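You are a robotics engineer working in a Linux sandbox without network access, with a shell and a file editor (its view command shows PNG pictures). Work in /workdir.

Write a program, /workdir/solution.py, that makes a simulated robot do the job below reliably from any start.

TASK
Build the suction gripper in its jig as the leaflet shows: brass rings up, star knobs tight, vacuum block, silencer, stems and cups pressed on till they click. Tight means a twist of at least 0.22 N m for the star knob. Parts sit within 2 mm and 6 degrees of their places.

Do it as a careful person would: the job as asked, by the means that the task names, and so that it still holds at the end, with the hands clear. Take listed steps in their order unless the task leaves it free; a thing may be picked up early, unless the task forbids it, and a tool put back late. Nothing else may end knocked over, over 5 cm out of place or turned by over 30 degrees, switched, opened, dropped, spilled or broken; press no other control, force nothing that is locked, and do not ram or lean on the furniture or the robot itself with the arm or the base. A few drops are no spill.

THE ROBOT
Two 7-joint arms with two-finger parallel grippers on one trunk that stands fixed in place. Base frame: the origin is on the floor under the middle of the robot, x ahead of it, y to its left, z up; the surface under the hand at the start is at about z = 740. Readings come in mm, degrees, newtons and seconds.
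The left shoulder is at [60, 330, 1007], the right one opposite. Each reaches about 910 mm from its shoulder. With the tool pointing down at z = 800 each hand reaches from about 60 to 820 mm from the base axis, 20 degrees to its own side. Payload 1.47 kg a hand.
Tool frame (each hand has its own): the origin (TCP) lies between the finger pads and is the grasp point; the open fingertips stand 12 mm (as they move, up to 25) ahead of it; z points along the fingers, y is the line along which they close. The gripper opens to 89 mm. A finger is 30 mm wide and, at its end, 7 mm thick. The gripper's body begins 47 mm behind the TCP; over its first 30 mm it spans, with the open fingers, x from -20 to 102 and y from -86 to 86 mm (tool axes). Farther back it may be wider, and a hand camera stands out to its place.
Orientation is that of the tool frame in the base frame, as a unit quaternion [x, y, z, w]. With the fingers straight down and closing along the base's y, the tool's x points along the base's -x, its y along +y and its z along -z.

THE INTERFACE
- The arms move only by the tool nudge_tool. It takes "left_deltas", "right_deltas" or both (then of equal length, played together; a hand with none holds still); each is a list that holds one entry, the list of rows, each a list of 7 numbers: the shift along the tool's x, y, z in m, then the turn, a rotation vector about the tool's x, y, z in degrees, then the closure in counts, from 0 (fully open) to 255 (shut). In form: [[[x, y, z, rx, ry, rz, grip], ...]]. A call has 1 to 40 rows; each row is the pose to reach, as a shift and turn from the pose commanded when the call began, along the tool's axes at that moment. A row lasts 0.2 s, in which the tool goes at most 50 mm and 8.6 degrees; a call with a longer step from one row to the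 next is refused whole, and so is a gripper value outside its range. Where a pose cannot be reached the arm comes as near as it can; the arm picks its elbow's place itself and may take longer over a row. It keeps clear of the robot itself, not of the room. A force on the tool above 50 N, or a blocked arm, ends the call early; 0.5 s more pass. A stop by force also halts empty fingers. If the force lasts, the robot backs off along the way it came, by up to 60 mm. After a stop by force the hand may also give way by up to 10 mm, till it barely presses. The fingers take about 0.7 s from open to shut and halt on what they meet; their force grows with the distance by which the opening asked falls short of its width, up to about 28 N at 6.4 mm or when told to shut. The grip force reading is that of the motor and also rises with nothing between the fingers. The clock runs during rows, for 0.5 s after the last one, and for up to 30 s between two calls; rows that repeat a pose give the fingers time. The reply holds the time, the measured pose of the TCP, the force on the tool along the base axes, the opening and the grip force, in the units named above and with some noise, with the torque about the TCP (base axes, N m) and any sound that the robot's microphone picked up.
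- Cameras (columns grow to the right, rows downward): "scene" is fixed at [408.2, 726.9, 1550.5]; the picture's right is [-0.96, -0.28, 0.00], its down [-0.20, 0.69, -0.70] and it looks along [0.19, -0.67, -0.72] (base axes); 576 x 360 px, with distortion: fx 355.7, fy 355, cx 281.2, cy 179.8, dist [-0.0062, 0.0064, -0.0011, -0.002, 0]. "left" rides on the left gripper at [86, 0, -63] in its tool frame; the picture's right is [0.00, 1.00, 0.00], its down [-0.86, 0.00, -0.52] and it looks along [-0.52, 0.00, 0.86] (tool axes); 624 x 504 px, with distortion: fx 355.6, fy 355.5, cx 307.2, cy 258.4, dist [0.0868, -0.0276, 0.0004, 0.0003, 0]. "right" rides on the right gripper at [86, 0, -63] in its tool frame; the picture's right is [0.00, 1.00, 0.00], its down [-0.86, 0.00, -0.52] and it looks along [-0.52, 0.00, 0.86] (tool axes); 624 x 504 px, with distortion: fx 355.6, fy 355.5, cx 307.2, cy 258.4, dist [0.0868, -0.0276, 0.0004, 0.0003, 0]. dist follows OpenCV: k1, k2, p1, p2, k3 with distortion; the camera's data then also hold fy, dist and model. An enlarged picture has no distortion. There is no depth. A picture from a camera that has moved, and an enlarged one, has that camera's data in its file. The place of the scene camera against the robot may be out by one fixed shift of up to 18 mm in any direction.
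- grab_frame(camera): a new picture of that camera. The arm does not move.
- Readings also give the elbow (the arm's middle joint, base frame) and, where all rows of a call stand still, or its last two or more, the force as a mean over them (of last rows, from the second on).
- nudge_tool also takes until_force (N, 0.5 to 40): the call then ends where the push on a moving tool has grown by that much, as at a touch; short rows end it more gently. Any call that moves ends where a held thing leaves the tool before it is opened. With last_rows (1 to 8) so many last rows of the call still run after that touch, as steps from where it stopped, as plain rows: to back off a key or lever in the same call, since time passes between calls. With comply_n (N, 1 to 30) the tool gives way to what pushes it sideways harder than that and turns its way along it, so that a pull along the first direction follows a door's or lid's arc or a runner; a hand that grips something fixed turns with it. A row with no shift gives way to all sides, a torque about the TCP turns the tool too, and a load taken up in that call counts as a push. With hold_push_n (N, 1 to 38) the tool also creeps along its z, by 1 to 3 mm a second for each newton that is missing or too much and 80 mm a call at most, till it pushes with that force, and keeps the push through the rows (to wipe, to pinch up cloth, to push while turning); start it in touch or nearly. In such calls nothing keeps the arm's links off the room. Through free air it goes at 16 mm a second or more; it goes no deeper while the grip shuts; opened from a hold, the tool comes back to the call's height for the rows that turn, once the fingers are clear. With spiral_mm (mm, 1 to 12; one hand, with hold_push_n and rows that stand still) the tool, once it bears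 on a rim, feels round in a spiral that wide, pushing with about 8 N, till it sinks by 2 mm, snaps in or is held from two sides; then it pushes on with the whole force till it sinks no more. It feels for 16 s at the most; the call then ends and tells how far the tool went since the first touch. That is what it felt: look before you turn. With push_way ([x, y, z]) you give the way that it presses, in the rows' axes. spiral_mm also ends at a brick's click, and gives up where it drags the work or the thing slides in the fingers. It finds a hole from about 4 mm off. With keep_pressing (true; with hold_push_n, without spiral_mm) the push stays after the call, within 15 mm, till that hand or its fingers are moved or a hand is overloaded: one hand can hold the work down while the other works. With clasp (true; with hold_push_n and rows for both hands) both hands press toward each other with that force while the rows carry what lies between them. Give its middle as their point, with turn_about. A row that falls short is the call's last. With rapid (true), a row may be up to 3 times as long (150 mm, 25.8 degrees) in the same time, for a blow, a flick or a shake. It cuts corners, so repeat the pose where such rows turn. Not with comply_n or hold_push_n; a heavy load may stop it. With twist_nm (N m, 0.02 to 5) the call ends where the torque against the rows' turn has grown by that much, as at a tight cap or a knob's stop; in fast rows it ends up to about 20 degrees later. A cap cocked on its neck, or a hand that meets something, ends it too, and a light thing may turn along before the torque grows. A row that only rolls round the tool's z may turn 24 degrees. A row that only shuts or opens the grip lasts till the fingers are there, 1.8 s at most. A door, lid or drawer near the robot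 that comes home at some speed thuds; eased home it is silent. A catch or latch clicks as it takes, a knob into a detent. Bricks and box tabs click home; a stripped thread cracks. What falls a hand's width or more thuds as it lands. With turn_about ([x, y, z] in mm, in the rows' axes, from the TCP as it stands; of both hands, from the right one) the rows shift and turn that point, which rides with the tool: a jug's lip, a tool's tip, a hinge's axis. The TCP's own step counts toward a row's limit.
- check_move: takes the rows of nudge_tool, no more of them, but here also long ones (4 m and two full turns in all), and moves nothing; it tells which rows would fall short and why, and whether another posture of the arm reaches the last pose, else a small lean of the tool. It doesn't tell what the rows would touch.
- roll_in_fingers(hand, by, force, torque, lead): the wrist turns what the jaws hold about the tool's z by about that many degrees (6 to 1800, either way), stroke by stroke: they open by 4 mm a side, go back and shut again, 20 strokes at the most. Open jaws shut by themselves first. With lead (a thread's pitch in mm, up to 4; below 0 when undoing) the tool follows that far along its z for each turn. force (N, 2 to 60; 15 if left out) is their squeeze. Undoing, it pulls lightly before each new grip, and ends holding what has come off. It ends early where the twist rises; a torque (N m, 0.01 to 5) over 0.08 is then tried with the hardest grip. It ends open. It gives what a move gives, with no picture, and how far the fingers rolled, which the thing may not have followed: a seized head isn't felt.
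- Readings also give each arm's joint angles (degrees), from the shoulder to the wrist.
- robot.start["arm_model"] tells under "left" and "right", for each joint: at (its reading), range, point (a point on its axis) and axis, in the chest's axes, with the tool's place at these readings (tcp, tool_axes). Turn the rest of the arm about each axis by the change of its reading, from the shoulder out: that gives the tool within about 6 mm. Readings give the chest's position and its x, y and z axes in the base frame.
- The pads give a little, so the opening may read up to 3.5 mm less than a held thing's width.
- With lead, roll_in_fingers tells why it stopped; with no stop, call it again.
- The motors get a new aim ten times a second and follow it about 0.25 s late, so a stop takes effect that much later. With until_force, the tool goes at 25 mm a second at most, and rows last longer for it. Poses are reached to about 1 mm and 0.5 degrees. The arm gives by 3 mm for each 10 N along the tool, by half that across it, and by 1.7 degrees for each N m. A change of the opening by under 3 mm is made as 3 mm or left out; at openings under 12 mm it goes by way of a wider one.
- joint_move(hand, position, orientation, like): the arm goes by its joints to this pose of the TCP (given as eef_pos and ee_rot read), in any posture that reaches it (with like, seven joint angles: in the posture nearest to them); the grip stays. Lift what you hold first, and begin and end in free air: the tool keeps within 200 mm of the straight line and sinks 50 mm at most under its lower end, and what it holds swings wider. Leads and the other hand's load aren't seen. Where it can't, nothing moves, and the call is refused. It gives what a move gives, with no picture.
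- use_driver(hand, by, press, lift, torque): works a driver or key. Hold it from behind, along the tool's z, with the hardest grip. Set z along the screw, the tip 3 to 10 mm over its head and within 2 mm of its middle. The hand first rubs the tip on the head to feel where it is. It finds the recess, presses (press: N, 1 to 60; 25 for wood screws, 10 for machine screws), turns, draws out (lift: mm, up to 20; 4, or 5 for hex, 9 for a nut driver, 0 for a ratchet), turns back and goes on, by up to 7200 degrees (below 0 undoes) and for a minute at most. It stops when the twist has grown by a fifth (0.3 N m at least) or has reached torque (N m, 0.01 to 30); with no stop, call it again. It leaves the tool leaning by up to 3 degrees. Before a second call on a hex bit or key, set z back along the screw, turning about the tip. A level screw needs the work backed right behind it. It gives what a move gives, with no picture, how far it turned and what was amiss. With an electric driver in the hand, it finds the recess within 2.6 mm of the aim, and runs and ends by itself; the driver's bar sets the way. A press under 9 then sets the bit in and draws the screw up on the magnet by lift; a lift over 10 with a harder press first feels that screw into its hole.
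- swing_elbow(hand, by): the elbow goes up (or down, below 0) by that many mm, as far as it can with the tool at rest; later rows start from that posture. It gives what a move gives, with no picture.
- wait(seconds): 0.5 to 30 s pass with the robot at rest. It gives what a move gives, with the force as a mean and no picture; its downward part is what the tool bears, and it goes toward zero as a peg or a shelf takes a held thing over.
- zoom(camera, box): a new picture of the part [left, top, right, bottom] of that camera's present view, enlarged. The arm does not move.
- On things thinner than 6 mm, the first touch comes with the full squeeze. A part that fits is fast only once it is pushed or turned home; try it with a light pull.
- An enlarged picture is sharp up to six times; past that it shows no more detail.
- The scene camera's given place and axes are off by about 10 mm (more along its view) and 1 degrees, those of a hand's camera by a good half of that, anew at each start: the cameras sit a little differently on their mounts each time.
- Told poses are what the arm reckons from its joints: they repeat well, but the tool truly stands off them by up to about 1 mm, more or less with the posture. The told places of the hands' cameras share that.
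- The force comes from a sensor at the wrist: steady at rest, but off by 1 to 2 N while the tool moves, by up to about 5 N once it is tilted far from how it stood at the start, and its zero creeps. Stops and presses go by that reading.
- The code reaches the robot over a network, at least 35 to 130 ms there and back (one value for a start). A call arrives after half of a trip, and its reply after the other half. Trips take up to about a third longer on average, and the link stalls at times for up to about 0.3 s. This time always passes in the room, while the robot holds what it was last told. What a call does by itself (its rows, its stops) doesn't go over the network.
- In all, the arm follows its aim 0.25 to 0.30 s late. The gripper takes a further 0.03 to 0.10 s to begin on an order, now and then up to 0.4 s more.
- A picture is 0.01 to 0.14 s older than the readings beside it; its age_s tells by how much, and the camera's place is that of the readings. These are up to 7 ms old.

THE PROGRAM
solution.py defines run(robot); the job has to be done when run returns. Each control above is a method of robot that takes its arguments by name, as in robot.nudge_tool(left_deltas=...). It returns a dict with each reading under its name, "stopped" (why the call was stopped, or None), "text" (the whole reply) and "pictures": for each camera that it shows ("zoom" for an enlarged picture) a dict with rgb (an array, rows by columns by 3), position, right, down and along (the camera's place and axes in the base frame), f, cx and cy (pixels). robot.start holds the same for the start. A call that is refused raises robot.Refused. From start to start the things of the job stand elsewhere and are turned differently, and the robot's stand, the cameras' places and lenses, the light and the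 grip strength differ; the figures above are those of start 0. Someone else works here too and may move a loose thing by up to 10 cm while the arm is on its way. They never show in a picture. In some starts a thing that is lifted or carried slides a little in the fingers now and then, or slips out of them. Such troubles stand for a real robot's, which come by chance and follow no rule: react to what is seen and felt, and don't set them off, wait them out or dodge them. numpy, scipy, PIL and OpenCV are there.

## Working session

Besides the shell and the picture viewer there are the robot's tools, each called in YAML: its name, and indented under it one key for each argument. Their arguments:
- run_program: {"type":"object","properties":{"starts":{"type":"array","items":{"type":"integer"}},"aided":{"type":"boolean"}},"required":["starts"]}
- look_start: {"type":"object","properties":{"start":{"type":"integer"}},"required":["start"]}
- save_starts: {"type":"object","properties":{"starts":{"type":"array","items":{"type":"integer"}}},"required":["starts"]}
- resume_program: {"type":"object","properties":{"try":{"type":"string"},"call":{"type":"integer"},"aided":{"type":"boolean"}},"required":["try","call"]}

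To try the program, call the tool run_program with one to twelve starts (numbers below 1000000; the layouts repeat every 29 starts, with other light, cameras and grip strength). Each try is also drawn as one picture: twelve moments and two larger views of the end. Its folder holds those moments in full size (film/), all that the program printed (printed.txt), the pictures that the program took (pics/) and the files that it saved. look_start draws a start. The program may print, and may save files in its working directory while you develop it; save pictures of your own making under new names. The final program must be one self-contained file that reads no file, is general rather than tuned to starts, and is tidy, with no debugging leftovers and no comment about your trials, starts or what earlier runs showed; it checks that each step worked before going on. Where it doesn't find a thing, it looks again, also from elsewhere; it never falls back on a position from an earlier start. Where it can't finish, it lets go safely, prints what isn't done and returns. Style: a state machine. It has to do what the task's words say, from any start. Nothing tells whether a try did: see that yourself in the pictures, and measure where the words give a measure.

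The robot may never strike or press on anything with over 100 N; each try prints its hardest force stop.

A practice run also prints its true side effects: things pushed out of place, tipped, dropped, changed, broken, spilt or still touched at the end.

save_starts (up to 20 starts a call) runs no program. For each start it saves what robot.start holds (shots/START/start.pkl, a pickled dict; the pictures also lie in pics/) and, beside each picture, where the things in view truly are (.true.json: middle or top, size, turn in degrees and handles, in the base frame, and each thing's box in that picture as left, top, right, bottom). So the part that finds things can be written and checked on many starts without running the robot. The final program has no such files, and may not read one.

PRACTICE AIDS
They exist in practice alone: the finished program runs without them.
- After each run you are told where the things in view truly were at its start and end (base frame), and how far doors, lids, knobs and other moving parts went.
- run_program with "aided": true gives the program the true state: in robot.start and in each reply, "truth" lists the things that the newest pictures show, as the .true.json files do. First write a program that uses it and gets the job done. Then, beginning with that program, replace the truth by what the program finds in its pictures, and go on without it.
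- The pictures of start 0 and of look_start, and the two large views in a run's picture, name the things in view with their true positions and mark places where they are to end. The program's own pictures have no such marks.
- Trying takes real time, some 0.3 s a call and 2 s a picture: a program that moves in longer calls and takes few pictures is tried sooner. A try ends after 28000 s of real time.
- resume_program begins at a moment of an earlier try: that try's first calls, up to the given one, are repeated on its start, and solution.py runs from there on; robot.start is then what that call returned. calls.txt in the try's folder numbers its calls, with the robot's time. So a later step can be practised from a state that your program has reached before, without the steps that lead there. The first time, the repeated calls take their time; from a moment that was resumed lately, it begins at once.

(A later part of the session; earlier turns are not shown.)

```bash
cd /workdir; cat src/c_vision.py
```

```text
# ------------------------------------------------------------------ vision

MOUNT = shift(86, 0, -63)
MOUNT[:3, :3] = np.array([[0, 1, 0], [-0.8558, 0, -0.5173], [-0.5173, 0, 0.8558]]).T
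DIRECTIONS = 8


def resample(image, pixels):
    return cv2.remap(image, pixels.astype(np.float32), None, cv2.INTER_LINEAR, borderMode=cv2.BORDER_REPLICATE)


@dataclass(eq=False)
class Thing:
    """A thing at a pose; `quality` tells how well the pictures agree with that."""
    kind: Kind
    pose: np.ndarray
    quality: float = 0.0

    @property
    def shape(self):
        return self.kind.shape

    @property
    def centre(self):
        return apply(self.pose, self.shape.centre)

    def hides(self, points, eye, grow=0.5):
        back = inv(self.pose)
        return self.shape.hides(apply(back, points), apply(back, eye), grow)


class Camera:
    """What is learnt about one hand camera: the error of its told place, and the mat's colour in it."""

    def __init__(self):
        self.correction = np.eye(4)
        self.mat = None

    def learn_colour(self, rgb):
        logs = np.log(cv2.GaussianBlur(rgb.astype(np.float32), (0, 0), 1.5) + 4)[::3, ::3].reshape(-1, 3)
        red, blue = logs[:, 0] - logs[:, 1], logs[:, 2] - logs[:, 1]
        green = (red < -0.08) & (red > -0.5) & (red + blue < -0.14) & (blue < 0.08) & (logs[:, 1] > 4)
        if green.mean() > 0.25 or self.mat is None:
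            self.mat = np.median(logs[green if green.any() else ~green], axis=0)


class View:
    """One picture of a hand camera."""

    def __init__(self, picture, camera, opening):
        self.rgb = np.ascontiguousarray(picture['rgb'])
        self.camera = camera
        self.gripper = gripper_shape(round(opening))
        self.told = shift(*picture['position'])
        axes = np.array([picture[name] for name in ('right', 'down', 'along')]).T
        self.told[:3, :3] = Rotation.from_matrix(axes).as_matrix()
        self.focal = np.array([picture['f'], picture.get('fy', picture['f'])])
        self.middle = np.array([picture['cx'], picture['cy']])
        self.wide = 'dist' in picture
        self.dist = picture['dist'] if self.wide else np.zeros(5)
        self.tool = self.told @ inv(MOUNT)
        soft = cv2.GaussianBlur(np.sqrt(self.rgb.astype(np.float32) / 255), (0, 0), 0.8)
        self.noise = float(np.median(np.linalg.norm(soft[::3, 2:] - soft[::3, :-2], axis=2))) / 2
        self.soft = (soft * 65000).astype(np.uint16)
        self.levels, self.tracked = {}, {}

    @property
    def pose(self):
        return self.told @ self.camera.correction

    @property
    def eye(self):
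        return self.pose[:3, 3]

    def scale(self, point):
        """Pixels to the mm at a point."""
        return self.focal[0] / np.linalg.norm(point - self.eye)

    def rebase(self, move):
        """Take it that the hand truly stood elsewhere, by that move."""
        self.told, self.tool = move @ self.told, move @ self.tool

    def pixels(self, points):
        """Pixels of points in the camera's frame."""
        depth = np.maximum(points[..., 2], 1e-3)
        x, y = np.clip(points[..., 0] / depth, -1.5, 1.5), np.clip(points[..., 1] / depth, -1.5, 1.5)
        k1, k2, p1, p2, _ = self.dist
        r2 = x * x + y * y
        k = 1 + k1 * r2 + k2 * r2 * r2
        bent = [x * k + 2 * p1 * x * y + p2 * (r2 + 2 * x * x), y * k + 2 * p2 * x * y + p1 * (r2 + 2 * y * y)]
        return self.middle + self.focal * np.stack(bent, -1)

    def sample(self, pixels):
        """The root of the smoothed colour, from 0 to 1, at a table of pixels."""
        return resample(self.soft, pixels) / np.float32(65000)

    def inside(self, pixels, border=3):
        return within(pixels, border, np.array(self.rgb.shape[1::-1]) - 1 - border)

    def behind_fingers(self, points, grow=1.5):
        back = inv(self.tool)
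        lens = apply(back, self.eye)
        points = apply(back, points)
        return self.gripper.hides(points, lens + 30 * unit(points - lens)[:, None], grow)

    def shows(self, points, hiders=()):
        """Which points of the room lie in the picture with nothing before them."""
        seen = self.inside(self.pixels(apply(inv(self.pose), points))) & ~self.behind_fingers(points)
        for thing in hiders:
            along = unit(points - self.eye)
            close = seen & (np.linalg.norm(np.cross(thing.centre - self.eye, along), axis=1) < thing.shape.radius + 2)
            seen[close] = ~thing.hides(points[close], self.eye)
        return seen

    def colours(self, rgb):
        """The colour classes, as bits, of smoothed pixel values."""
        logs = np.log(rgb + 4) - self.camera.mat
        a, b = logs[..., 0] - logs[..., 1] - 0.17, logs[..., 2] - logs[..., 1] - 0.09
        light = logs.max(-1)
        mat = (a < -0.085) & (a > -0.4) & (a + b < -0.15) & (b > -0.25) & (light > -1.3)
        classes = {MAT: mat,
                   GREY: (a > -0.11) & (a < 0.16) & (np.abs(b) < 0.2) & (a + b > -0.19) & (light > -0.9),
                   DARK: (np.abs(a) < 0.3) & (np.abs(b) < 0.3) & (light < -0.55) & ~mat,
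                   RED: (a > 0.35) & (b > -0.45 * a),
                   ORANGE: (a > 0.3) & (b < -0.45 * a) & (b > -2.2 * a),
                   YELLOW: (a > 0) & (a < 0.55) & (b < -0.3) & (b < -1.5 * a),
                   BLUE: (b > 0.2) & (a < -0.03),
                   CREAM: (a > 0.02) & (a < 0.25) & (b < -0.1) & (b > -0.45) & (light > -0.3)}
        return sum(mask.astype(np.uint8) * np.uint8(bit) for bit, mask in classes.items())

    def level(self, distance, grain):
        """The picture prepared for searching, with pixels of about `grain` mm at that distance."""
        shrink = 1.5 ** max(0, round(np.log(grain * self.focal[0] / distance) / np.log(1.5)))
        if shrink not in self.levels:
            self.levels[shrink] = Level(self, shrink)
        return self.levels[shrink]


class Level:
    """A shrunk, undistorted picture as colour classes and edge strength by direction."""

    def __init__(self, view, shrink):
        self.focal, self.middle = view.focal / shrink, view.middle / shrink
        self.size = np.round(np.array(view.rgb.shape[1::-1]) / shrink).astype(int)
        rays = self.rays(*np.indices(self.size[::-1]))
        source = view.pixels(rays).astype(np.float32)
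        rgb = resample(cv2.GaussianBlur(view.rgb.astype(np.float32), (0, 0), 0.55 * shrink + 0.2), source)
        blocked = [view.behind_fingers(apply(view.pose, 200 * row), 2.0) for row in rays[1::3, 1::3]]
        self.valid = view.inside(source, 1) & (cv2.resize(np.array(blocked, np.uint8), tuple(self.size)) == 0)
        self.valid[[0, -1]] = self.valid[:, [0, -1]] = False
        self.colours = view.colours(rgb) * self.valid
        soft = np.sqrt(rgb / 255)
        dx, dy = cv2.Sobel(soft, -1, 1, 0, scale=1 / 8), cv2.Sobel(soft, -1, 0, 1, scale=1 / 8)
        angles = np.linspace(0, np.pi, DIRECTIONS, endpoint=False, dtype=np.float32)
        across = np.stack([np.linalg.norm(dy * np.cos(t) - dx * np.sin(t), axis=2) for t in angles], -1)
        floor = float(0.004 + 1.5 * view.noise / shrink)
        strength = np.clip((across - 1.2 * np.roll(across, DIRECTIONS // 2, -1) - floor) / 0.025, 0, 1)
        crossing = np.minimum(*np.split(cv2.blur(strength, (15, 15)), 2, -1)).max(-1)
        self.corners = cv2.dilate(crossing, np.ones((5, 5))) > 0.035
        self.edges = (255 * (0.7 * cv2.dilate(strength, np.ones((3, 3))) + 0.3 * strength)).astype(np.uint8)

    def rays(self, v, u):
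        return np.stack([*((np.array([u, v]).T - self.middle) / self.focal).T, np.ones(u.shape)], -1)

    def cells(self, points):
        uv = np.rint(self.middle + self.focal * points[..., :2] / np.maximum(points[..., 2:], 1e-3))
        uv = np.clip(uv, 0, self.size - 1).astype(np.int32)
        return uv[..., 1], uv[..., 0]


def thin(count, limit):
    return np.linspace(0, count - 1, min(count, limit)).astype(int)


def visible_skin(shape, eye, limit):
    pick = np.flatnonzero(shape.colours)
    pick = pick[thin(len(pick), 3 * limit)]
    pick = pick[~shape.hides(shape.skin[pick], eye)]
    return shape.skin[pick], shape.colours[pick]


def sweep(view, shape, pose, offsets, grain, count=90):
    """Evidence, from -0.5 to 0.5, that the shape stands at the pose shifted by each of the offsets."""
    back = inv(view.pose)
    placed = back @ pose
    level = view.level(np.linalg.norm(apply(placed, shape.centre)), grain)
    eye = inv(placed)[:3, 3]
    points, tangents = shape.edges(eye)
    pick = thin(len(points), count)
    points, tangents = apply(placed, points[pick]), tangents[pick] @ placed[:3, :3].T
    flat = tangents[:, :2] * points[:, 2:] - points[:, :2] * tangents[:, 2:]
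    direction = np.rint(np.arctan2(flat[:, 1], flat[:, 0]) * DIRECTIONS / np.pi).astype(int) % DIRECTIONS
    moves = (offsets @ back[:3, :3].T).astype(np.float32)[:, None]
    v, u = level.cells(points.astype(np.float32) + moves)
    evidence = ((level.edges[v, u, direction] / np.float32(255) - 0.3) * level.valid[v, u]).mean(1)
    skin, colours = visible_skin(shape, eye, 25)
    if len(skin):
        v, u = level.cells(apply(placed, skin).astype(np.float32) + moves)
        evidence += 0.6 * ((((level.colours[v, u] & colours) > 0) - 0.7) * level.valid[v, u]).mean(1)
    return evidence


def match_edges(view, placed, points, tangents, reach):
    """For each edge point: the edge's normal in the picture, the nearest real edge and its strength."""
    pixels = view.pixels(apply(placed, points))
    along = unit(view.pixels(apply(placed, points + 0.1 * tangents)) - pixels)
    normals = np.c_[-along[:, 1], along[:, 0]]
    steps = np.arange(-np.ceil(2.5 * reach + 2), np.ceil(2.5 * reach + 2) + 0.1, 0.5)
    line = pixels[:, None] + normals[:, None] * steps[None, :, None]
    profile = sum(view.sample(line + side * along[:, None]) for side in (-1.5, 0, 1.5)) / 3
    slope, steps = np.linalg.norm(profile[:, 2:] - profile[:, :-2], axis=2), steps[1:-1]
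    inner = slope[:, 1:-1]
    peaks = (inner > slope[:, :-2]) & (inner >= slope[:, 2:]) & (inner > 0.008 + 1.5 * view.noise)
    merit = peaks * np.minimum(inner, 0.05) * np.exp(-0.5 * (steps[1:-1] / reach) ** 2)
    best, rows = merit.argmax(1) + 1, np.arange(len(points))
    before, top, after = slope[rows, best - 1], slope[rows, best], slope[rows, best + 1]
    found = merit.max(1) > 0
    offsets = found * (steps[best] + 0.25 * (before - after) / np.minimum(before - 2 * top + after, -1e-6))
    return normals, pixels + normals * offsets[:, None], offsets, found * np.minimum(top / 0.04, 1)


def visible_edges(view, thing, hiders):
    points, tangents = thing.shape.edges(apply(inv(thing.pose), view.eye))
    seen = view.shows(apply(thing.pose, points), hiders) if len(points) else np.zeros(0, bool)
    return points[seen], tangents[seen], seen.mean() if len(points) else 0.0


def adjust(things, views, model, spread, slack, hiders=()):
    """Fit the parameters x of model(x) -> (move of the things, move of the camera) to the pictures' edges."""
    spread = np.asarray(spread, float)
    x = np.zeros(len(spread))
    for stage, reach_mm in enumerate(slack * np.array([1, 0.7, 0.5, 0.35, 0.25, 0.15, 0.1])):
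        moves = [model(x + 1e-3 * e) for e in [0 * x, *np.eye(len(x))]]
        residuals, slopes, scales = [], [], []
        for view, thing in itertools.product(views, things):
            placed = [inv(view.pose @ camera) @ move @ thing.pose for move, camera in moves]
            if stage in (0, 3):
                others = [Thing(t.kind, moves[0][0] @ t.pose) for t in things if t is not thing] + list(hiders)
                view.tracked[thing] = visible_edges(view, Thing(thing.kind, view.pose @ placed[0]), others)
            points, tangents, _ = view.tracked[thing]
            if len(points) < 5:
                continue
            reach = max(1.2, reach_mm * view.focal[0] / np.linalg.norm(apply(placed[0], points).mean(0)))
            normals, targets, _, weights = match_edges(view, placed[0], points, tangents, reach)
            errors = np.array([dot(view.pixels(apply(p, points)) - targets, normals) * weights for p in placed])
            residuals.append(errors[0])
            slopes.append((errors[1:] - errors[0]).T / 1e-3)
            scales.append(np.full(len(points), max(reach / 2.5, 0.6)))
        if not residuals:
            break
        r, jacobian, scale = np.concatenate(residuals), np.vstack(slopes), np.concatenate(scales)
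        step = np.zeros(len(x))
        for _ in range(6):
            w = 0.25 / (scale ** 2 + (r + jacobian @ step) ** 2)
            step = -np.linalg.solve(jacobian.T @ (jacobian * w[:, None]) + np.diag(spread ** -2.0),
                                    jacobian.T @ (w * r) + x / spread ** 2)
        x = x + step
    for view in views:
        view.tracked.clear()
    return model(x)


def fit(things, views, spread, slack=3.0, hiders=(), axes=UPRIGHT):
    """The move that lays the things on the pictures; spread is its likely size along and about the axes."""
    pivot = axes.copy()
    pivot[:3, 3] = things[0].centre
    back = inv(pivot)
    return adjust(things, views, lambda x: (pivot @ small(x) @ back, UPRIGHT), spread, slack, hiders)[0]


def judge(thing, view, hiders=()):
    """How well the picture agrees with the thing (0 to 1), and how much of the thing it can show."""
    points, tangents, share = visible_edges(view, thing, hiders)
    if len(points) < 8:
        return 0.0, 0.0
    placed = inv(view.pose) @ thing.pose
    tolerance = max(1.0, 0.5 * view.scale(thing.centre))
    _, _, offsets, weights = match_edges(view, placed, points, tangents, tolerance)
    quality = np.mean((np.abs(offsets) < tolerance) * np.minimum(2 * weights, 1))
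    skin, colours = visible_skin(thing.shape, inv(placed)[:3, 3], 60)
    seen = view.shows(apply(thing.pose, skin), hiders) if len(skin) else np.zeros(0, bool)
    if seen.sum() > 3:
        rgb = 255 * view.sample(view.pixels(apply(placed, skin[seen]))[None]) ** 2
        quality *= min(1.0, np.mean(view.colours(rgb) & colours[seen] > 0) / 0.8)
    return float(quality), share


def spots(view, level, mask, height):
    """Where the rays of the marked pixels meet the level plane at that height."""
    rays = level.rays(*np.nonzero(mask)) @ view.pose[:3, :3].T
    rays = rays[rays[:, 2] < -0.45 * np.linalg.norm(rays, axis=1)]
    return view.eye + rays * ((height - view.eye[2]) / rays[:, 2:])


def key_spots(view, kind, height, pitch):
    """Grid points at which the picture has the colour and the corners to hold the middle of such a thing."""
    distance = (view.eye[2] - height) / max(-view.pose[2, 2], 0.5)
    level = view.level(distance, 1.2)
    reach = 2 * round(kind.key_reach * level.focal[0] / distance) + 1
    mask = cv2.dilate((level.colours & kind.key > 0).astype(np.uint8), np.ones((reach, reach))) > 0
    if kind.key & METAL:
        mask &= level.corners
    points = spots(view, level, mask & level.valid, height)
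    cells = np.unique(np.rint(points[:, :2] / pitch), axis=0)
< truncated lines 307-313 >
..., shape.centre)[:2]
    return pose


def guesses(view, kind, rest, support, allowed, limit):
    """The most likely places in one picture, as (evidence, pose)."""
    start = resting(rest, kind.shape, support)
    grain = max(1.2, kind.shape.radius / 50)
    points = key_spots(view, kind, apply(start, kind.shape.centre)[2], 1.7 * grain)
    points = points[allowed(view, points)] * [1, 1, 0]
    period = kind.period if abs(rest[2, 2]) > 0.999 else 360
    yaws = np.linspace(0, period, max(1, int(period * kind.shape.radius / (230 * grain))), endpoint=False)
    evidence = np.zeros((len(yaws), len(points)))
    tiles = np.unique(np.floor(points / (70 * grain)), axis=0, return_inverse=True)[1].ravel()
    for tile in (tiles == number for number in np.unique(tiles)):
        middle = points[tile].mean(0)
        for row, yaw in zip(evidence, yaws):
            row[tile] = sweep(view, kind.shape, shift(*middle) @ turn(z=yaw) @ start, points[tile] - middle, grain)
    found, best = [], evidence.max(0)
    while len(found) < limit and len(best) and best.max() > 0.05:
        i = best.argmax()
        found.append((best[i], shift(*points[i]) @ turn(z=yaws[evidence[:, i].argmax()]) @ start))
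        best[np.linalg.norm(points - points[i], axis=1) < 0.6 * kind.shape.radius] = 0
    return found


def rib_guesses(view, kind, rest, support, allowed, limit):
    """The places at which one picture shows the ribs of a lying stem, as (evidence, pose)."""
    pitch, spacing, height = 0.6, 3.0, support + 14
    level = view.level(400, 6.0)
    points = spots(view, level, level.valid, height)
    points = points[np.linalg.norm(points - view.eye, axis=1) < 0.95 * view.focal[0]]
    if len(points) < 10:
        return []
    x, y = np.meshgrid(*(np.arange(low, high, pitch) for low, high in zip(points.min(0)[:2], points.max(0)[:2])))
    plane = np.stack([x, y, height + 0 * x], -1)
    source = view.pixels(apply(inv(view.pose), plane))
    flat = view.sample(source).mean(2)
    fine = (flat - cv2.GaussianBlur(flat, (0, 0), 2.0)) * view.inside(source)
    u, v = np.meshgrid(*[pitch * np.arange(-20, 21)] * 2)
    yaws, evidence = np.arange(0, 180, 10), []
    for yaw in np.radians(yaws):
        along, across = u * np.cos(yaw) + v * np.sin(yaw), v * np.cos(yaw) - u * np.sin(yaw)
        window = np.exp(-0.5 * ((along / 6) ** 2 + (across / 2.5) ** 2))
        window /= window.sum()
        waves = [cv2.filter2D(fine, -1, window * wave(2 * np.pi * along / spacing)) for wave in (np.cos, np.sin)]
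        evidence.append(np.hypot(*waves) / (np.sqrt(np.abs(cv2.filter2D(fine ** 2, -1, window))) + 0.006))
    best = np.max(evidence, axis=0)
    peaks = (best > 0.17) & (best == cv2.dilate(best, np.ones((25, 25))))
    points, turns, marks = plane[peaks], yaws[np.array(evidence)[:, peaks].argmax(0)], best[peaks]
    start = resting(rest, kind.shape, support)
    order = [i for i in np.argsort(-marks) if allowed(view, points[[i]])[0]]
    return [(marks[i], shift(*points[i, :2]) @ turn(z=turns[i]) @ start) for i in order[:limit]]


def best_view(thing, views, hiders):
    """The picture that shows the thing best, if any shows enough of it."""
    shares = [visible_edges(view, thing, hiders)[2] for view in views]
    merits = [share ** 3 * view.scale(thing.centre) for view, share in zip(views, shares)]
    best = int(np.argmax(merits))
    return views[best] if shares[best] > 0.35 else None


def settle(thing, view, hiders, slack=2.0, lift=0.1, lean=0.05):
    """The thing fitted to the picture; by default as one that rests on a level surface."""
    spread = (slack, slack, lift, lean, lean, 60 * slack / thing.shape.radius)
    result = Thing(thing.kind, fit([thing], [view], spread, slack, hiders) @ thing.pose)
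    quality, share = judge(result, view, hiders)
    result.quality = quality * min(1.0, share / 0.6)
    return result


def sharpen(thing, view, turns, offsets):
    """The best of the thing's poses after one of the turns (about its middle) and one of the shifts."""
    poses = [about(thing.centre, move) @ thing.pose for move in turns]
    grain = max(0.6, thing.shape.radius / 90)
    evidence = np.array([sweep(view, thing.shape, pose, offsets, grain, 160) for pose in poses])
    row, column = np.unravel_index(evidence.argmax(), evidence.shape)
    return Thing(thing.kind, shift(*offsets[column]) @ poses[row])


def spun(thing, view):
    """A knob turned about its axis to where the picture shows its lobes; other things as they are."""
    if thing.kind is not KNOB:
        return thing
    turns = [turn(*thing.pose[:3, 2] * angle) for angle in range(-30, 30, 5)]
    return sharpen(thing, view, turns, grid((-1, 0, 1), (-1, 0, 1), [0]))


def brass_up(arm, view, hiders):
    """A cross arm with its brass rings up or down, as the picture has it."""
    upright, warmth = arm.pose[2, 2] > 0, []
    for x in (70, 40):
        points = apply(arm.pose, np.vstack([circle(x * s, 0, 12 * upright, 9.2, 2.0)[0] for s in SIDES]))
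        points = points[view.shows(points, hiders)]
        if len(points) < 15:
            return arm
        red, _, blue = view.sample(view.pixels(apply(inv(view.pose), points))[None])[0].T
        warmth.append(np.median(red - blue))
    if (warmth[0] - warmth[1] > 0.06) == upright:
        return arm
    return Thing(ARM, arm.pose @ about(ARM.shape.centre, turn(x=180)), arm.quality)


def holes_shown(block, view, hiders):
    """From 1, if the picture has a block's holes where they should show, to -1 if it lacks them; 0 if none should."""
    points, tangents, _ = visible_edges(view, block, hiders)
    rim = within(points[:, :2], (-20, -6), (20, 6))
    if rim.sum() < 12 or abs(unit(view.eye - block.centre) @ block.pose[:3, 2]) < 0.3:
        return 0.0
    tolerance = 1.2 * view.scale(block.centre)
    _, _, offsets, weights = match_edges(view, inv(view.pose) @ block.pose, points[rim], tangents[rim], tolerance)
    return 2 * np.mean((np.abs(offsets) < tolerance) & (weights > 0)) - 1


def holes_placed(block, view, hiders):
    """A vacuum block, whose four long faces differ by little but their holes, on the face that these tell."""
    options = [block]
    for angle in (90, 180, 270):
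        rolled = Thing(BLOCK, block.pose @ about(BLOCK.shape.centre, turn(x=angle)))
        rolled = settle(rolled, view, hiders, 2.0, 1.0, 5.0)
        options.append(settle(grounded(rolled, view.eye, hiders), view, hiders, 1.0, 0.1, 1.0))
    return max(options, key=lambda t: t.quality + 0.4 * holes_shown(t, view, hiders) + 0.08 * (t is block))


def faced(thing, view, hiders):
    """A thing that looks much the same on another face, on the face that a close picture tells."""
    tell = {ARM: brass_up, BLOCK: holes_placed}.get(thing.kind)
    return tell(thing, view, hiders) if tell and thing.quality > 0.3 and view.scale(thing.centre) > 1.8 else thing


def grounded(thing, eye, others):
    """The thing slid along the line of sight till it lies on the bench or on another thing."""
    ray, skin = unit(thing.centre - eye), apply(thing.pose, thing.shape.skin)
    near = [t for t in others if np.linalg.norm(t.centre - thing.centre) < t.shape.radius + thing.shape.radius]
    for step in np.arange(-15, 15.1, 0.5):
        points = skin + step * ray
        if points[:, 2].min() < TABLE or any(t.shape.distance(apply(inv(t.pose), points)).min() < -1.2 for t in near):
            break
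    return Thing(thing.kind, shift(*step * ray) @ thing.pose)


def tumbled(thing, view, hiders):
    """The thing fitted to the picture as one that may lean on something."""
    leans, offsets = np.arange(-24, 25, 8), grid(np.arange(-4, 5), np.arange(-4, 5), [0])
    thing = sharpen(thing, view, [turn(*angles) for angles in grid(leans, leans, (-8, 0, 8))], offsets)
    thing = grounded(settle(thing, view, hiders, 2.5, 3.0, 6.0), view.eye, hiders)
    return settle(thing, view, hiders, 1.0, 0.1, 3.0)


def locate(thing, views, hiders):
    """A resting thing whose place is roughly known, fitted to the best picture; a lying one may be end for end."""
    view = best_view(thing, views, hiders)
    if view is None:
        return Thing(thing.kind, thing.pose, 0.0)
    standing = abs(thing.pose[2, 2]) > 0.9
    turns = [0] if standing and not thing.kind.period else np.arange(-2, 3) * 100 / thing.shape.radius
    offsets = grid(np.arange(-7, 8), np.arange(-7, 8), [0])
    ends = (0,) if standing else (0, 180)
    starts = [sharpen(thing, view, [turn(z=end + a) for a in turns], offsets) for end in ends]
    options = [settle(spun(start, view), view, hiders) for start in (thing, *starts)]
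    best = faced(max(options, key=lambda t: t.quality), view, hiders)
    if 0.2 < best.quality < 0.8 and view.scale(best.centre) > 3:
        leaning = max((tumbled(option, view, hiders) for option in options[1:]), key=lambda t: t.quality)
        leaning = faced(leaning, view, hiders)
        best = leaning if leaning.quality > max(best.quality + 0.12, 0.6) else best
    return best


def seated(thing, views, hiders):
    """A part that has been put in a seat, fitted to the pictures: as it should stand, or else high or leaning."""
    lean, view = 60 / thing.shape.radius, views[-1]
    high = sharpen(thing, view, [UPRIGHT], grid([0], [0], np.arange(-8, 8.1, 0.5)))
    options = []
    for start, spread, slack, favour in ((thing, (1, 1, 0.01, 0.01, 0.01, 1), 2.0, 0.15),
                                         (high, (0.5, 0.5, 1.5, lean, lean, 1), 1.5, 0.05),
                                         (thing, (3, 3, 3, 3 * lean, 3 * lean, 3), 5.0, 0.0)):
        start = spun(start, view)
        seen = Thing(thing.kind, fit([start], views, spread, slack, hiders) @ start.pose)
        seen.quality = judge(seen, view, hiders)[0]
        options.append((seen.quality + favour, seen))
    return max(options, key=lambda option: option[0])[1]


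def in_fingers(thing, views):
    """A held part fitted to the pictures: as it was gripped, or slid downward, or lying anyhow between the pads."""
    tool, view = views[0].tool, views[-1]

    def fitted(start, slide, swing, favour):
        spread = (slide, 0.3, slide, 0.5, swing, 5 if thing.kind is KNOB else 0.5)
        seen = Thing(thing.kind, fit([start], views, spread, 1.5, axes=tool) @ start.pose)
        seen.quality = judge(seen, view)[0]
        return seen.quality + favour, seen

    def moved(start, offset, swing=0.0):
        return Thing(thing.kind, shift(*offset) @ about(start.centre, turn(*tool[:3, 1] * swing)) @ start.pose)

    def best():
        return max(options, key=lambda option: option[0])[1]

    options = [fitted(thing, 0.5, 2, 0.08)]
    if best().quality > 0.92:
        return best()
    ways = [-UP] if tool[2, 2] < -0.9 else [-UP, tool[:3, 2]]
    options += [fitted(moved(thing, way * length), 0.7, 2, 0.04) for way in ways for length in (1.5, 3, 4.5, 6, 8)]
    ray, swing = unit(thing.centre - view.eye), min(3, 100 / thing.shape.radius)
    across = np.cross(ray, tool[:3, 1])
    turns, offsets = [turn(*tool[:3, 1] * swing * k) for k in range(-8, 9)], np.outer(np.arange(-12, 12.1, 0.6), across)
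    for depth in (-8, -4, 0, 4, 8, 12):
        start = sharpen(spun(moved(thing, ray * depth), view), view, turns, offsets)
        options.append(fitted(spun(start, view), 2, 4, 0.0))
    for _ in range(2):
        start = max((seen for _, seen in options), key=lambda seen: seen.quality)
        options += [fitted(moved(start, side * offset, side * lean), 2, 4, 0.0)
                    for side in SIDES for offset, lean in ((4 * ray, 0), (2.5 * across, 0), (0 * ray, 2 * swing))]
    return best()


def search(kind, rest, views, known, allowed, support=TABLE, tries=4):
    """Things of a kind that lie a certain way in the pictures, apart from the known ones."""
    def free(view, points):
        keep = allowed(points)
        keep[keep] = view.shows(points[keep], known)
        return keep

    scouts = [view for view in views if view.wide == (kind.shape.radius > 40)] or views
    guesser = rib_guesses if kind is STEM else guesses
    ranked = [guess for view in scouts for guess in guesser(view, kind, rest, support, free, tries)]
    found = []
    for _, pose in sorted(ranked, key=lambda guess: -guess[0]):
        thing = Thing(kind, pose)
        if len(found) < tries and all(np.linalg.norm(thing.centre - t.centre) > 0.5 * kind.shape.radius for t in found):
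            found.append(locate(thing, views, known))
    return found


def overlap(a, b):
    if np.linalg.norm(a.centre - b.centre) > a.shape.radius + b.shape.radius:
        return False
    return bool(np.mean(b.shape.distance(apply(inv(b.pose) @ a.pose, a.shape.skin)) < -1.0) > 0.08
                or np.linalg.norm(a.centre - b.centre) < 6)


def sweep_region(kind, views, middle, extent, yaws, grain):
    """The best place for a large fixed thing within a region, by all the pictures together."""
    xs, ys = (np.arange(-e, e + 1, 1.7 * grain) for e in extent)
    offsets = np.array([(x, y, 0) for x in xs for y in ys])
    poses = [shift(middle[0], middle[1], TABLE) @ turn(z=yaw) for yaw in yaws]
    evidence = np.array([sum(sweep(view, kind.shape, pose, offsets, grain) for view in views) for pose in poses])
    row, column = np.unravel_index(evidence.argmax(), evidence.shape)
    return Thing(kind, shift(*offsets[column]) @ poses[row], float(evidence.max()))


def calibrate(camera, views, jig):
    """Learn how a camera truly sits on its hand from pictures of the jig; gives the jig's place."""
    def model(x):
        return jig.pose @ shift(x[6], x[7]) @ turn(z=x[8]) @ inv(jig.pose), small(x)

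    def errors(x):
        move, correction = model(x)
        gaps = [apply(inv(view.pose @ correction) @ move @ jig.pose, corners) - seen for view, seen in sightings]
        return np.r_[np.ravel(gaps), x / spread]

    spread = np.array([6, 6, 6, 1, 1, 1, 20, 20, 3.0])
    jig = Thing(JIG, shift(*jig.pose[:2, 3], TABLE) @ turn(z=wrap(heading(jig.pose[:, 0]), 180)))
    corners, sightings = np.array([(x, y, 20) for x in (-50, 50) for y in (-100, 100)]), []
    for view in views:
        rough = sweep_region(JIG, [view], jig.pose[:3, 3], (30, 30), heading(jig.pose[:, 0]) + np.arange(-4, 5, 2), 2.0)
        rough.pose = fit([rough], [view], (4, 4, 6, 1, 1, 2), 4.0) @ rough.pose
        if judge(rough, view)[0] > 0.45:
            sightings.append((view, apply(inv(view.pose) @ rough.pose, corners)))
    if len(sightings) < 3:
        return Thing(JIG, jig.pose, 0.0)
    move, correction = model(least_squares(errors, np.zeros(9), loss='soft_l1').x)
    for slack in (3.0, 1.5):
        jig, camera.correction = Thing(JIG, move @ jig.pose), camera.correction @ correction
        move, correction = adjust([jig], views, model, spread, slack)
    jig, camera.correction = Thing(JIG, move @ jig.pose), camera.correction @ correction
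    jig.quality = float(np.median([judge(jig, view)[0] for view in views]))
    return jig
```

```bash
cd /workdir; sed -n 305,316p src/c_vision.py; cat src/d_arm.py src/e_bench.py
```

```text
    points = spots(view, level, mask & level.valid, height)
    cells = np.unique(np.rint(points[:, :2] / pitch), axis=0)
    return np.c_[cells * pitch, np.full(len(cells), height)]


def resting(rest, shape, support):
    """The pose of a resting thing whose middle is over the origin."""
    pose = shift(z=support) @ rest
    pose[:2, 3] -= apply(pose, shape.centre)[:2]
    return pose




# ------------------------------------------------------------------ arms

SHOULDER = {'left': np.array([60.0, 330.0, 1007.0]), 'right': np.array([60.0, -330.0, 1007.0])}
SPIN = {'left': -1, 'right': 1}
LINKS = np.array([(0, 0, 0), (0, 0, 0), (0, 0, 0), (52.5, 0, 293), (-77.5, 0, 342.5), (0, 0, 0), (-76, 0, 97)])
FLANGE = shift(z=149.8) @ turn(z=180)
JOINT_LOW = np.array([-175, -116, -175, -3, -175, -95, -175])
JOINT_HIGH = np.array([175, 118, 175, 181, 175, 178, 175])
FULL_OPENING = 88.9
STEP_DOWN, STEP_LOAD, SMALL_STEPS, BRACE_FROM = 1.8, 2.0, 16, 12.0


def solve_arm(side, poses, swivel=0.0):
    """Joint angles for tool poses, with the elbow swung outward by `swivel`, and the room left to the limits."""
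    poses = np.asarray(poses).reshape(-1, 4, 4)
    shoulder, spin, z = SHOULDER[side], SPIN[side], poses[:, :3, 2]
    upper, lower = np.linalg.norm(LINKS[3]), np.linalg.norm(LINKS[4])
    base = poses[:, :3, 3] - (LINKS[6, 2] + FLANGE[2, 3]) * z
    wrist = base - 38 * unit(base - shoulder)
    for _ in range(14):
        reach, line, before = np.linalg.norm(wrist - shoulder, axis=1), unit(wrist - shoulder), wrist
        span = np.clip(reach, 60, upper + lower - 0.01)
        above = unit(UP - line * line[:, 2:])
        bend = above * np.cos(np.radians(swivel)) - spin * np.cross(above, line) * np.sin(np.radians(swivel))
        along = (upper ** 2 - lower ** 2 + span ** 2) / (2 * span)
        elbow = shoulder + line * along[:, None] + bend * np.sqrt(np.maximum(upper ** 2 - along ** 2, 0))[:, None]
        axis4, way = np.cross(bend, line), unit(wrist - elbow)
        axis5 = (way * LINKS[4, 2] - np.cross(axis4, way) * LINKS[4, 0]) / lower
        axis6 = unit(np.cross(axis5, z))
        offset = np.cross(axis6, z)
        wrist = base - LINKS[6, 0] * offset
    way = unit(elbow - shoulder)
    axis3 = (way * LINKS[3, 2] - np.cross(axis4, way) * LINKS[3, 0]) / upper
    lean = np.where(dot(axis3, line * [1, 1, 0]) > 0, 1, -1)
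    azimuth = np.arctan2(lean * axis3[:, 1], lean * axis3[:, 0])
    axis2 = np.c_[-np.sin(azimuth), np.cos(azimuth), 0 * azimuth]

    def angle(a, b, axis):
        return np.degrees(np.arctan2(dot(np.cross(a, b), axis), dot(a, b)))

    joints = np.c_[spin * np.degrees(azimuth), angle(UP, axis3, axis2), spin * angle(axis2, axis4, axis3),
                   (angle(axis3, axis5, axis4) + 90) % 360 - 90, spin * angle(axis4, axis6, axis5),
                   angle(axis5, z, axis6), spin * angle(offset, -poses[:, :3, 0], z)]
    room = np.minimum(joints - JOINT_LOW, JOINT_HIGH - joints).min(1)
    room = np.minimum.reduce([room, (648 - reach) / 1.5, (reach - 205) / 2, joints[:, 5] - 5])
    return joints, np.where(np.linalg.norm(wrist - before, axis=1) < 0.5, room, -1)


def arm_frames(side, joints):
    """The tool's pose, the elbow and the wrist at these joint angles."""
    pose, origins = shift(*SHOULDER[side]), []
    for i, (link, angle) in enumerate(zip(LINKS, joints)):
        pose = pose @ shift(*link) @ (turn(y=angle) if i % 2 else turn(z=SPIN[side] * angle))
        origins.append(pose[:3, 3])
    return pose @ FLANGE, origins[3], origins[5]


def pointing(position, way, camera_side):
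    """The tool pose with the fingers along `way` and the camera toward `camera_side`."""
    z = unit(way)
    y = unit(np.cross(z, camera_side))
    pose = shift(*position)
    pose[:3, :3] = np.array([np.cross(y, z), y, z]).T
    return pose


class Setback(Exception):
    """A step did not go as planned."""


class Dropped(Setback):
    """The held part is no longer between the fingers."""


@dataclass
class Held:
    """A part between the fingers, at `offset` in the tool frame."""
    kind: Kind
    offset: np.ndarray
    least_opening: float


class Hand:
    """One arm: its readings, the pose that it was last told to reach, and its camera."""

    def __init__(self, robot, side):
        self.robot, self.side = robot, side
        self.camera = Camera()
        self.bias = np.zeros(3)
        self.closure = 0.0
        self.held = None
        self.parked = False
        self.clicked = False
        self.read(robot.start)
        self.first_view = self.view_of(robot.start['pictures'][side])

    def read(self, reply, expected=None):
        """Take in a reply; `expected` is where the call should have brought the tool."""
        side = self.side
        self.pose = shift(*(np.array(reply[side + '_eef_pos']) + self.bias))
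        self.pose[:3, :3] = Rotation.from_quat(reply[side + '_ee_rot']).as_matrix()
        self.joints = np.array(reply[side + '_joint angles'])
        self.force = np.array(reply[side + '_force'])
        self.opening = reply[side + '_opening']
        self.stopped = reply['stopped'] or ''
        self.text = reply['text']
        sounds = ' '.join(line for line in self.text.splitlines() if line.startswith('heard'))
        self.clicked |= 'snap' in sounds or 'click' in sounds
        miss = None if expected is None or self.stopped else vector(inv(expected) @ self.pose)
        if miss is None or np.linalg.norm(miss) > 2.5:
            self.aim = self.pose.copy()
        else:
            self.aim = expected @ small(0.25 * miss)

    def check_hold(self):
        if self.held and (self.opening < self.held.least_opening or 'left the tool' in self.stopped):
            raise Dropped('a part slipped out of the fingers')

    def follow(self, poses, **options):
        """Run the tool through poses that lie one row apart; says whether it got to the end."""
        for start in range(0, len(poses), 40):
            chunk, back = poses[start:start + 40], inv(self.aim)
            rows = [[*(vector(back @ pose) * [1e-3, 1e-3, 1e-3, 1, 1, 1]).tolist(), self.closure] for pose in chunk]
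            self.read(self.robot.nudge_tool(**{self.side + '_deltas': [rows]}, **options), chunk[-1])
            self.check_hold()
            if self.stopped:
                return False
        return True

    def glide(self, goal, speed=150.0, **options):
        """Move in a straight line, at so many mm a second."""
        way = vector(inv(self.aim) @ goal)
        count = int(max(1, np.ceil(np.linalg.norm(way[:3]) / (0.2 * speed)), np.ceil(np.linalg.norm(way[3:]) / 8)))
        return self.follow([self.aim @ small(way * min(i / count, 1)) for i in range(1, count + 2)], **options)

    def step(self, x=0.0, y=0.0, z=0.0, **options):
        """Shift the tool's aim along the base's axes."""
        return self.glide(shift(x, y, z) @ self.aim, **options)

    def bear_down(self, unloaded, force, travel, brace=np.zeros(2)):
        """Push down in small steps till something clicks or the force or the travel is reached, then unload.

        Under load the arm swings away from its shoulder and leans, so each step draws it back and rights it;
        past BRACE_FROM the tool also pushes sideways, by `brace` for each further newton. An arm that has given
        way by much more than SMALL_STEPS counts as blocked, so the steps that are then missing are made as one.
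        """
        def after(step):
            return shift(*step[:3]) @ about(apply(self.aim, fingertip(self.opening) * Z), turn(*step[3:])) @ self.aim

        self.clicked, start, steps = False, self.pose, []
        back = 0.5 * unit((SHOULDER[self.side] - start[:3, 3])[:2])
        while len(steps) <= SMALL_STEPS:
            load, gone = self.force - unloaded, (self.pose - start)[:3, 3]
            if self.clicked or load[2] >= force or -gone[2] > travel or np.hypot(*gone[:2]) > 4:
                break
            excess = load[:2] + brace * max(load[2] + STEP_LOAD - BRACE_FROM, 0)
            sideways = np.clip(0.2 * excess, -1.5, 1.5) + back * (load[2] > 1)
            more = [[*sideways, -STEP_DOWN, *0.5 * vector(start @ inv(self.pose))[3:]]]
            if len(steps) == SMALL_STEPS:
                more = [np.mean(steps[-6:], axis=0)] * min(int(np.ceil((force - load[2]) / STEP_LOAD)), 7)
            steps += more
            if not self.follow([after(k * np.sum(more, axis=0)) for k in (0.6, 1, 1)]):
                break
        loaded = steps[::-1][:max(0, round((self.force - unloaded)[2] / STEP_LOAD))]
        self.follow([after(-way) for way in np.cumsum(loaded, axis=0)])

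    def jump(self, goal, joints):
        """Move by the joints, into the given posture."""
        position, orientation = goal[:3, 3] - self.bias, Rotation.from_matrix(goal[:3, :3]).as_quat()
        try:
            reply = self.robot.joint_move(hand=self.side, position=position.tolist(), orientation=orientation.tolist(),
                                          like=joints.tolist())
        except self.robot.Refused:
            return False
        self.read(reply, goal)
        self.check_hold()
        return not self.stopped

    def aim_fingers(self, opening):
        """Set the opening that the next rows ask for."""
        self.closure = float(np.clip(255 * (1 - opening / FULL_OPENING), 0, 255))

    def move_fingers(self, opening):
        self.aim_fingers(opening)
        self.follow([self.aim] * 2)

    def view_of(self, picture):
        view = View(picture, self.camera, self.opening)
        change = view.tool[:3, 3] - self.pose[:3, 3]
        if np.linalg.norm(change) < 4:
            self.bias += change
            self.pose, self.aim = shift(*change) @ self.pose, shift(*change) @ self.aim
        if view.wide:
            self.camera.learn_colour(view.rgb)
        return view

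    def look(self):
        return self.view_of(self.robot.grab_frame(camera=self.side)['pictures'][self.side])

    def zoom(self, view, point, size):
        """An enlarged picture, `size` mm high, of a point that the view shows."""
        local = apply(inv(view.pose), point)
        frame = np.array(view.rgb.shape[1::-1])
        half = np.clip(size / 2 * view.focal[0] / local[2], frame[1] / 12, frame[1] / 2 - 1) * frame / frame[1]
        middle = np.clip(view.pixels(local), half, frame - half)
        box = [int(edge) for edge in (*(middle - half), *(middle + half))]
        return self.view_of(self.robot.zoom(camera=self.side, box=box)['pictures']['zoom'])

    def study(self, point, size):
        """A whole picture and an enlarged one of the point."""
        wide = self.look()
        return [wide, self.zoom(wide, point, size)]


# ------------------------------------------------------------------ the bench

FAINT, LIKELY, CERTAIN = 0.2, 0.45, 0.6
PARTS = {BEAM: 1, KNOB: 2, BLOCK: 1, CUP: 4, ARM: 2, STEM: 4, SILENCER: 1}
# Where to search for each: the region's middle and extent in the jig's frame, the range of turn, and the grain.
SURROUNDINGS = ((RACK, (50, -270), (60, 60), 6, 2.0),
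                (BIN, (320, -450), (70, 70), 8, 3.0),
                (LEAFLET, (220, 0), (130, 260), 18, 4.0))


@dataclass(eq=False)
class Seat:
    """A place in the finished gripper, in the jig's frame, and the part that has been put there."""
    kind: Kind
    pose: np.ndarray
    parent: object = None
    part: Thing = None
    fastened: bool = False
    done: bool = False
    doubted: bool = False
    tries: int = 0


def leaflet_steps():
    """The seats in the leaflet's order; the far rings come first, as the hand reaches past the near ones."""
    beam = Seat(BEAM, shift(z=14) @ turn(z=90))
    arms = {s: Seat(ARM, shift(0, 85 * s, 50), beam) for s in SIDES}
    knobs = [Seat(KNOB, shift(0, 85 * s, 62), beam) for s in SIDES]
    block = Seat(BLOCK, shift(z=50) @ turn(z=90), beam)
    stems = [Seat(STEM, shift(x, 85 * s, 50.5), arms[s]) for x in (70, -70) for s in SIDES]
    cups = [Seat(CUP, raised(stem.pose, 40.5), stem) for stem in stems]
    return [beam, *arms.values(), *knobs, block, Seat(SILENCER, shift(z=64), block), *stems, *cups]


class Bench:
    """What is known about the things on the bench."""

    def __init__(self):
        self.jig = None
        self.seats = leaflet_steps()
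        self.fixtures, self.loose = [], []
        self.mat = None

    @property
    def built(self):
        return [seat.part for seat in self.seats if seat.part]

    @property
    def future(self):
        """The parts as they will stand in the seats that are still empty."""
        return [Thing(seat.kind, self.place_of(seat)) for seat in self.seats if not seat.part]

    def things(self, *without):
        return [t for t in (*self.built[::-1], self.jig, *self.loose, *self.fixtures) if t and t not in without]

    def place_of(self, seat):
        """Where the seat is, given how the part under it has come to stand."""
        pose = self.jig.pose @ seat.pose
        if seat.parent and seat.parent.part:
            move = seat.parent.part.pose @ inv(self.jig.pose @ seat.parent.pose)
            pose[:2, 3] = apply(move, pose[:3, 3])[:2]
        return pose

    def brace_for(self, seat):
        """The sideways push, for each newton down, that keeps a push beyond the arms' rests from tipping the work."""
        x, height = seat.pose[0, 3], seat.pose[2, 3] + seat.kind.top - 50
        return self.jig.pose[:2, 0] * (np.clip(x, -47, 47) - x) / height

    def missing(self, kind):
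        return PARTS[kind] - sum(t.kind is kind for t in self.built + self.loose)

    def holds(self, points):
        """Which points lie over the part of the bench where things can be."""
        return within(points[:, :2], self.mat[0] - (20, 140), self.mat[1] + (170, 140))

    def map_out(self, views):
        """Find the mat, and the things that stand around the jig."""
        cells = []
        for view in views:
            level = view.level(400, 4.0)
            green = cv2.erode((level.colours & MAT > 0).astype(np.uint8), np.ones((7, 7))) > 0
            cells.append(np.rint(spots(view, level, green, TABLE)[:, :2] / 10))
        self.mat = 10 * np.percentile(np.unique(np.vstack(cells), axis=0), (1.5, 98.5), axis=0) + [[-18], [18]]
        self.fixtures = []
        for kind, middle, extent, turns, grain in SURROUNDINGS:
            yaws = heading(self.jig.pose[:, 0]) + np.arange(-turns, turns + 1, 2)
            thing = sweep_region(kind, views, apply(self.jig.pose, (*middle, 0)), extent, yaws, grain)
            thing.pose = fit([thing], views, (5, 5, 0.01, 0.01, 0.01, 2), 1.5 * grain, self.things()) @ thing.pose
            self.fixtures.append(thing)

    def confirm(self, views, point, reach):
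        """Fit the loose parts near the point anew where the pictures show them well; forget those that are gone."""
        for part in [p for p in self.loose if np.linalg.norm(p.centre - point) < reach + p.shape.radius]:
            others = self.things(part)
            if max(visible_edges(view, part, others)[2] for view in views) > 0.6:
                seen = locate(part, views, others)
                if seen.quality > LIKELY:
                    part.pose, part.quality = seen.pose, seen.quality
                else:
                    self.loose.remove(part)

    def verify(self, view, kinds, hiders=()):
        """Whether the built parts of these kinds still show in their seats; one that does not is reopened, once."""
        for seat in self.seats:
            if seat.done and seat.kind in kinds and not seat.doubted:
                quality, share = judge(seat.part, view, [*hiders, *self.things(seat.part)])
                if share > 0.5 and quality < 0.25:
                    seat.done, seat.doubted = False, True
                    return False
        return True

    def on_plate(self, points):
        return within(apply(inv(self.jig.pose), points)[:, :2], (-61, -129), (61, 129))

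    def is_new(self, thing):
        return self.missing(thing.kind) > 0 and not any(overlap(thing, t) for t in self.things())

    def find(self, views):
        """Search the pictures for the parts that lie on the bench in their usual way."""
        for kind in PARTS:
            tries = self.missing(kind) + (8 if kind is STEM else 4)
            found = search(kind, kind.rests[0], views, self.things(), self.holds, TABLE, tries)
            for thing in sorted(found, key=lambda t: -t.quality):
                if thing.quality > LIKELY and self.is_new(thing):
                    self.loose.append(thing)

    def suspects(self, kind, views, tries):
        """Where the pictures may show a part, lying anyhow on the bench or the jig's plate; the likeliest first."""
        found = [thing for rest in kind.rests for allowed, support in ((self.holds, TABLE), (self.on_plate, TABLE + 10))
                 for thing in search(kind, rest, views, self.things(), allowed, support, tries)]
        return sorted((t for t in found if t.quality > FAINT and self.is_new(t)), key=lambda t: -t.quality)
```

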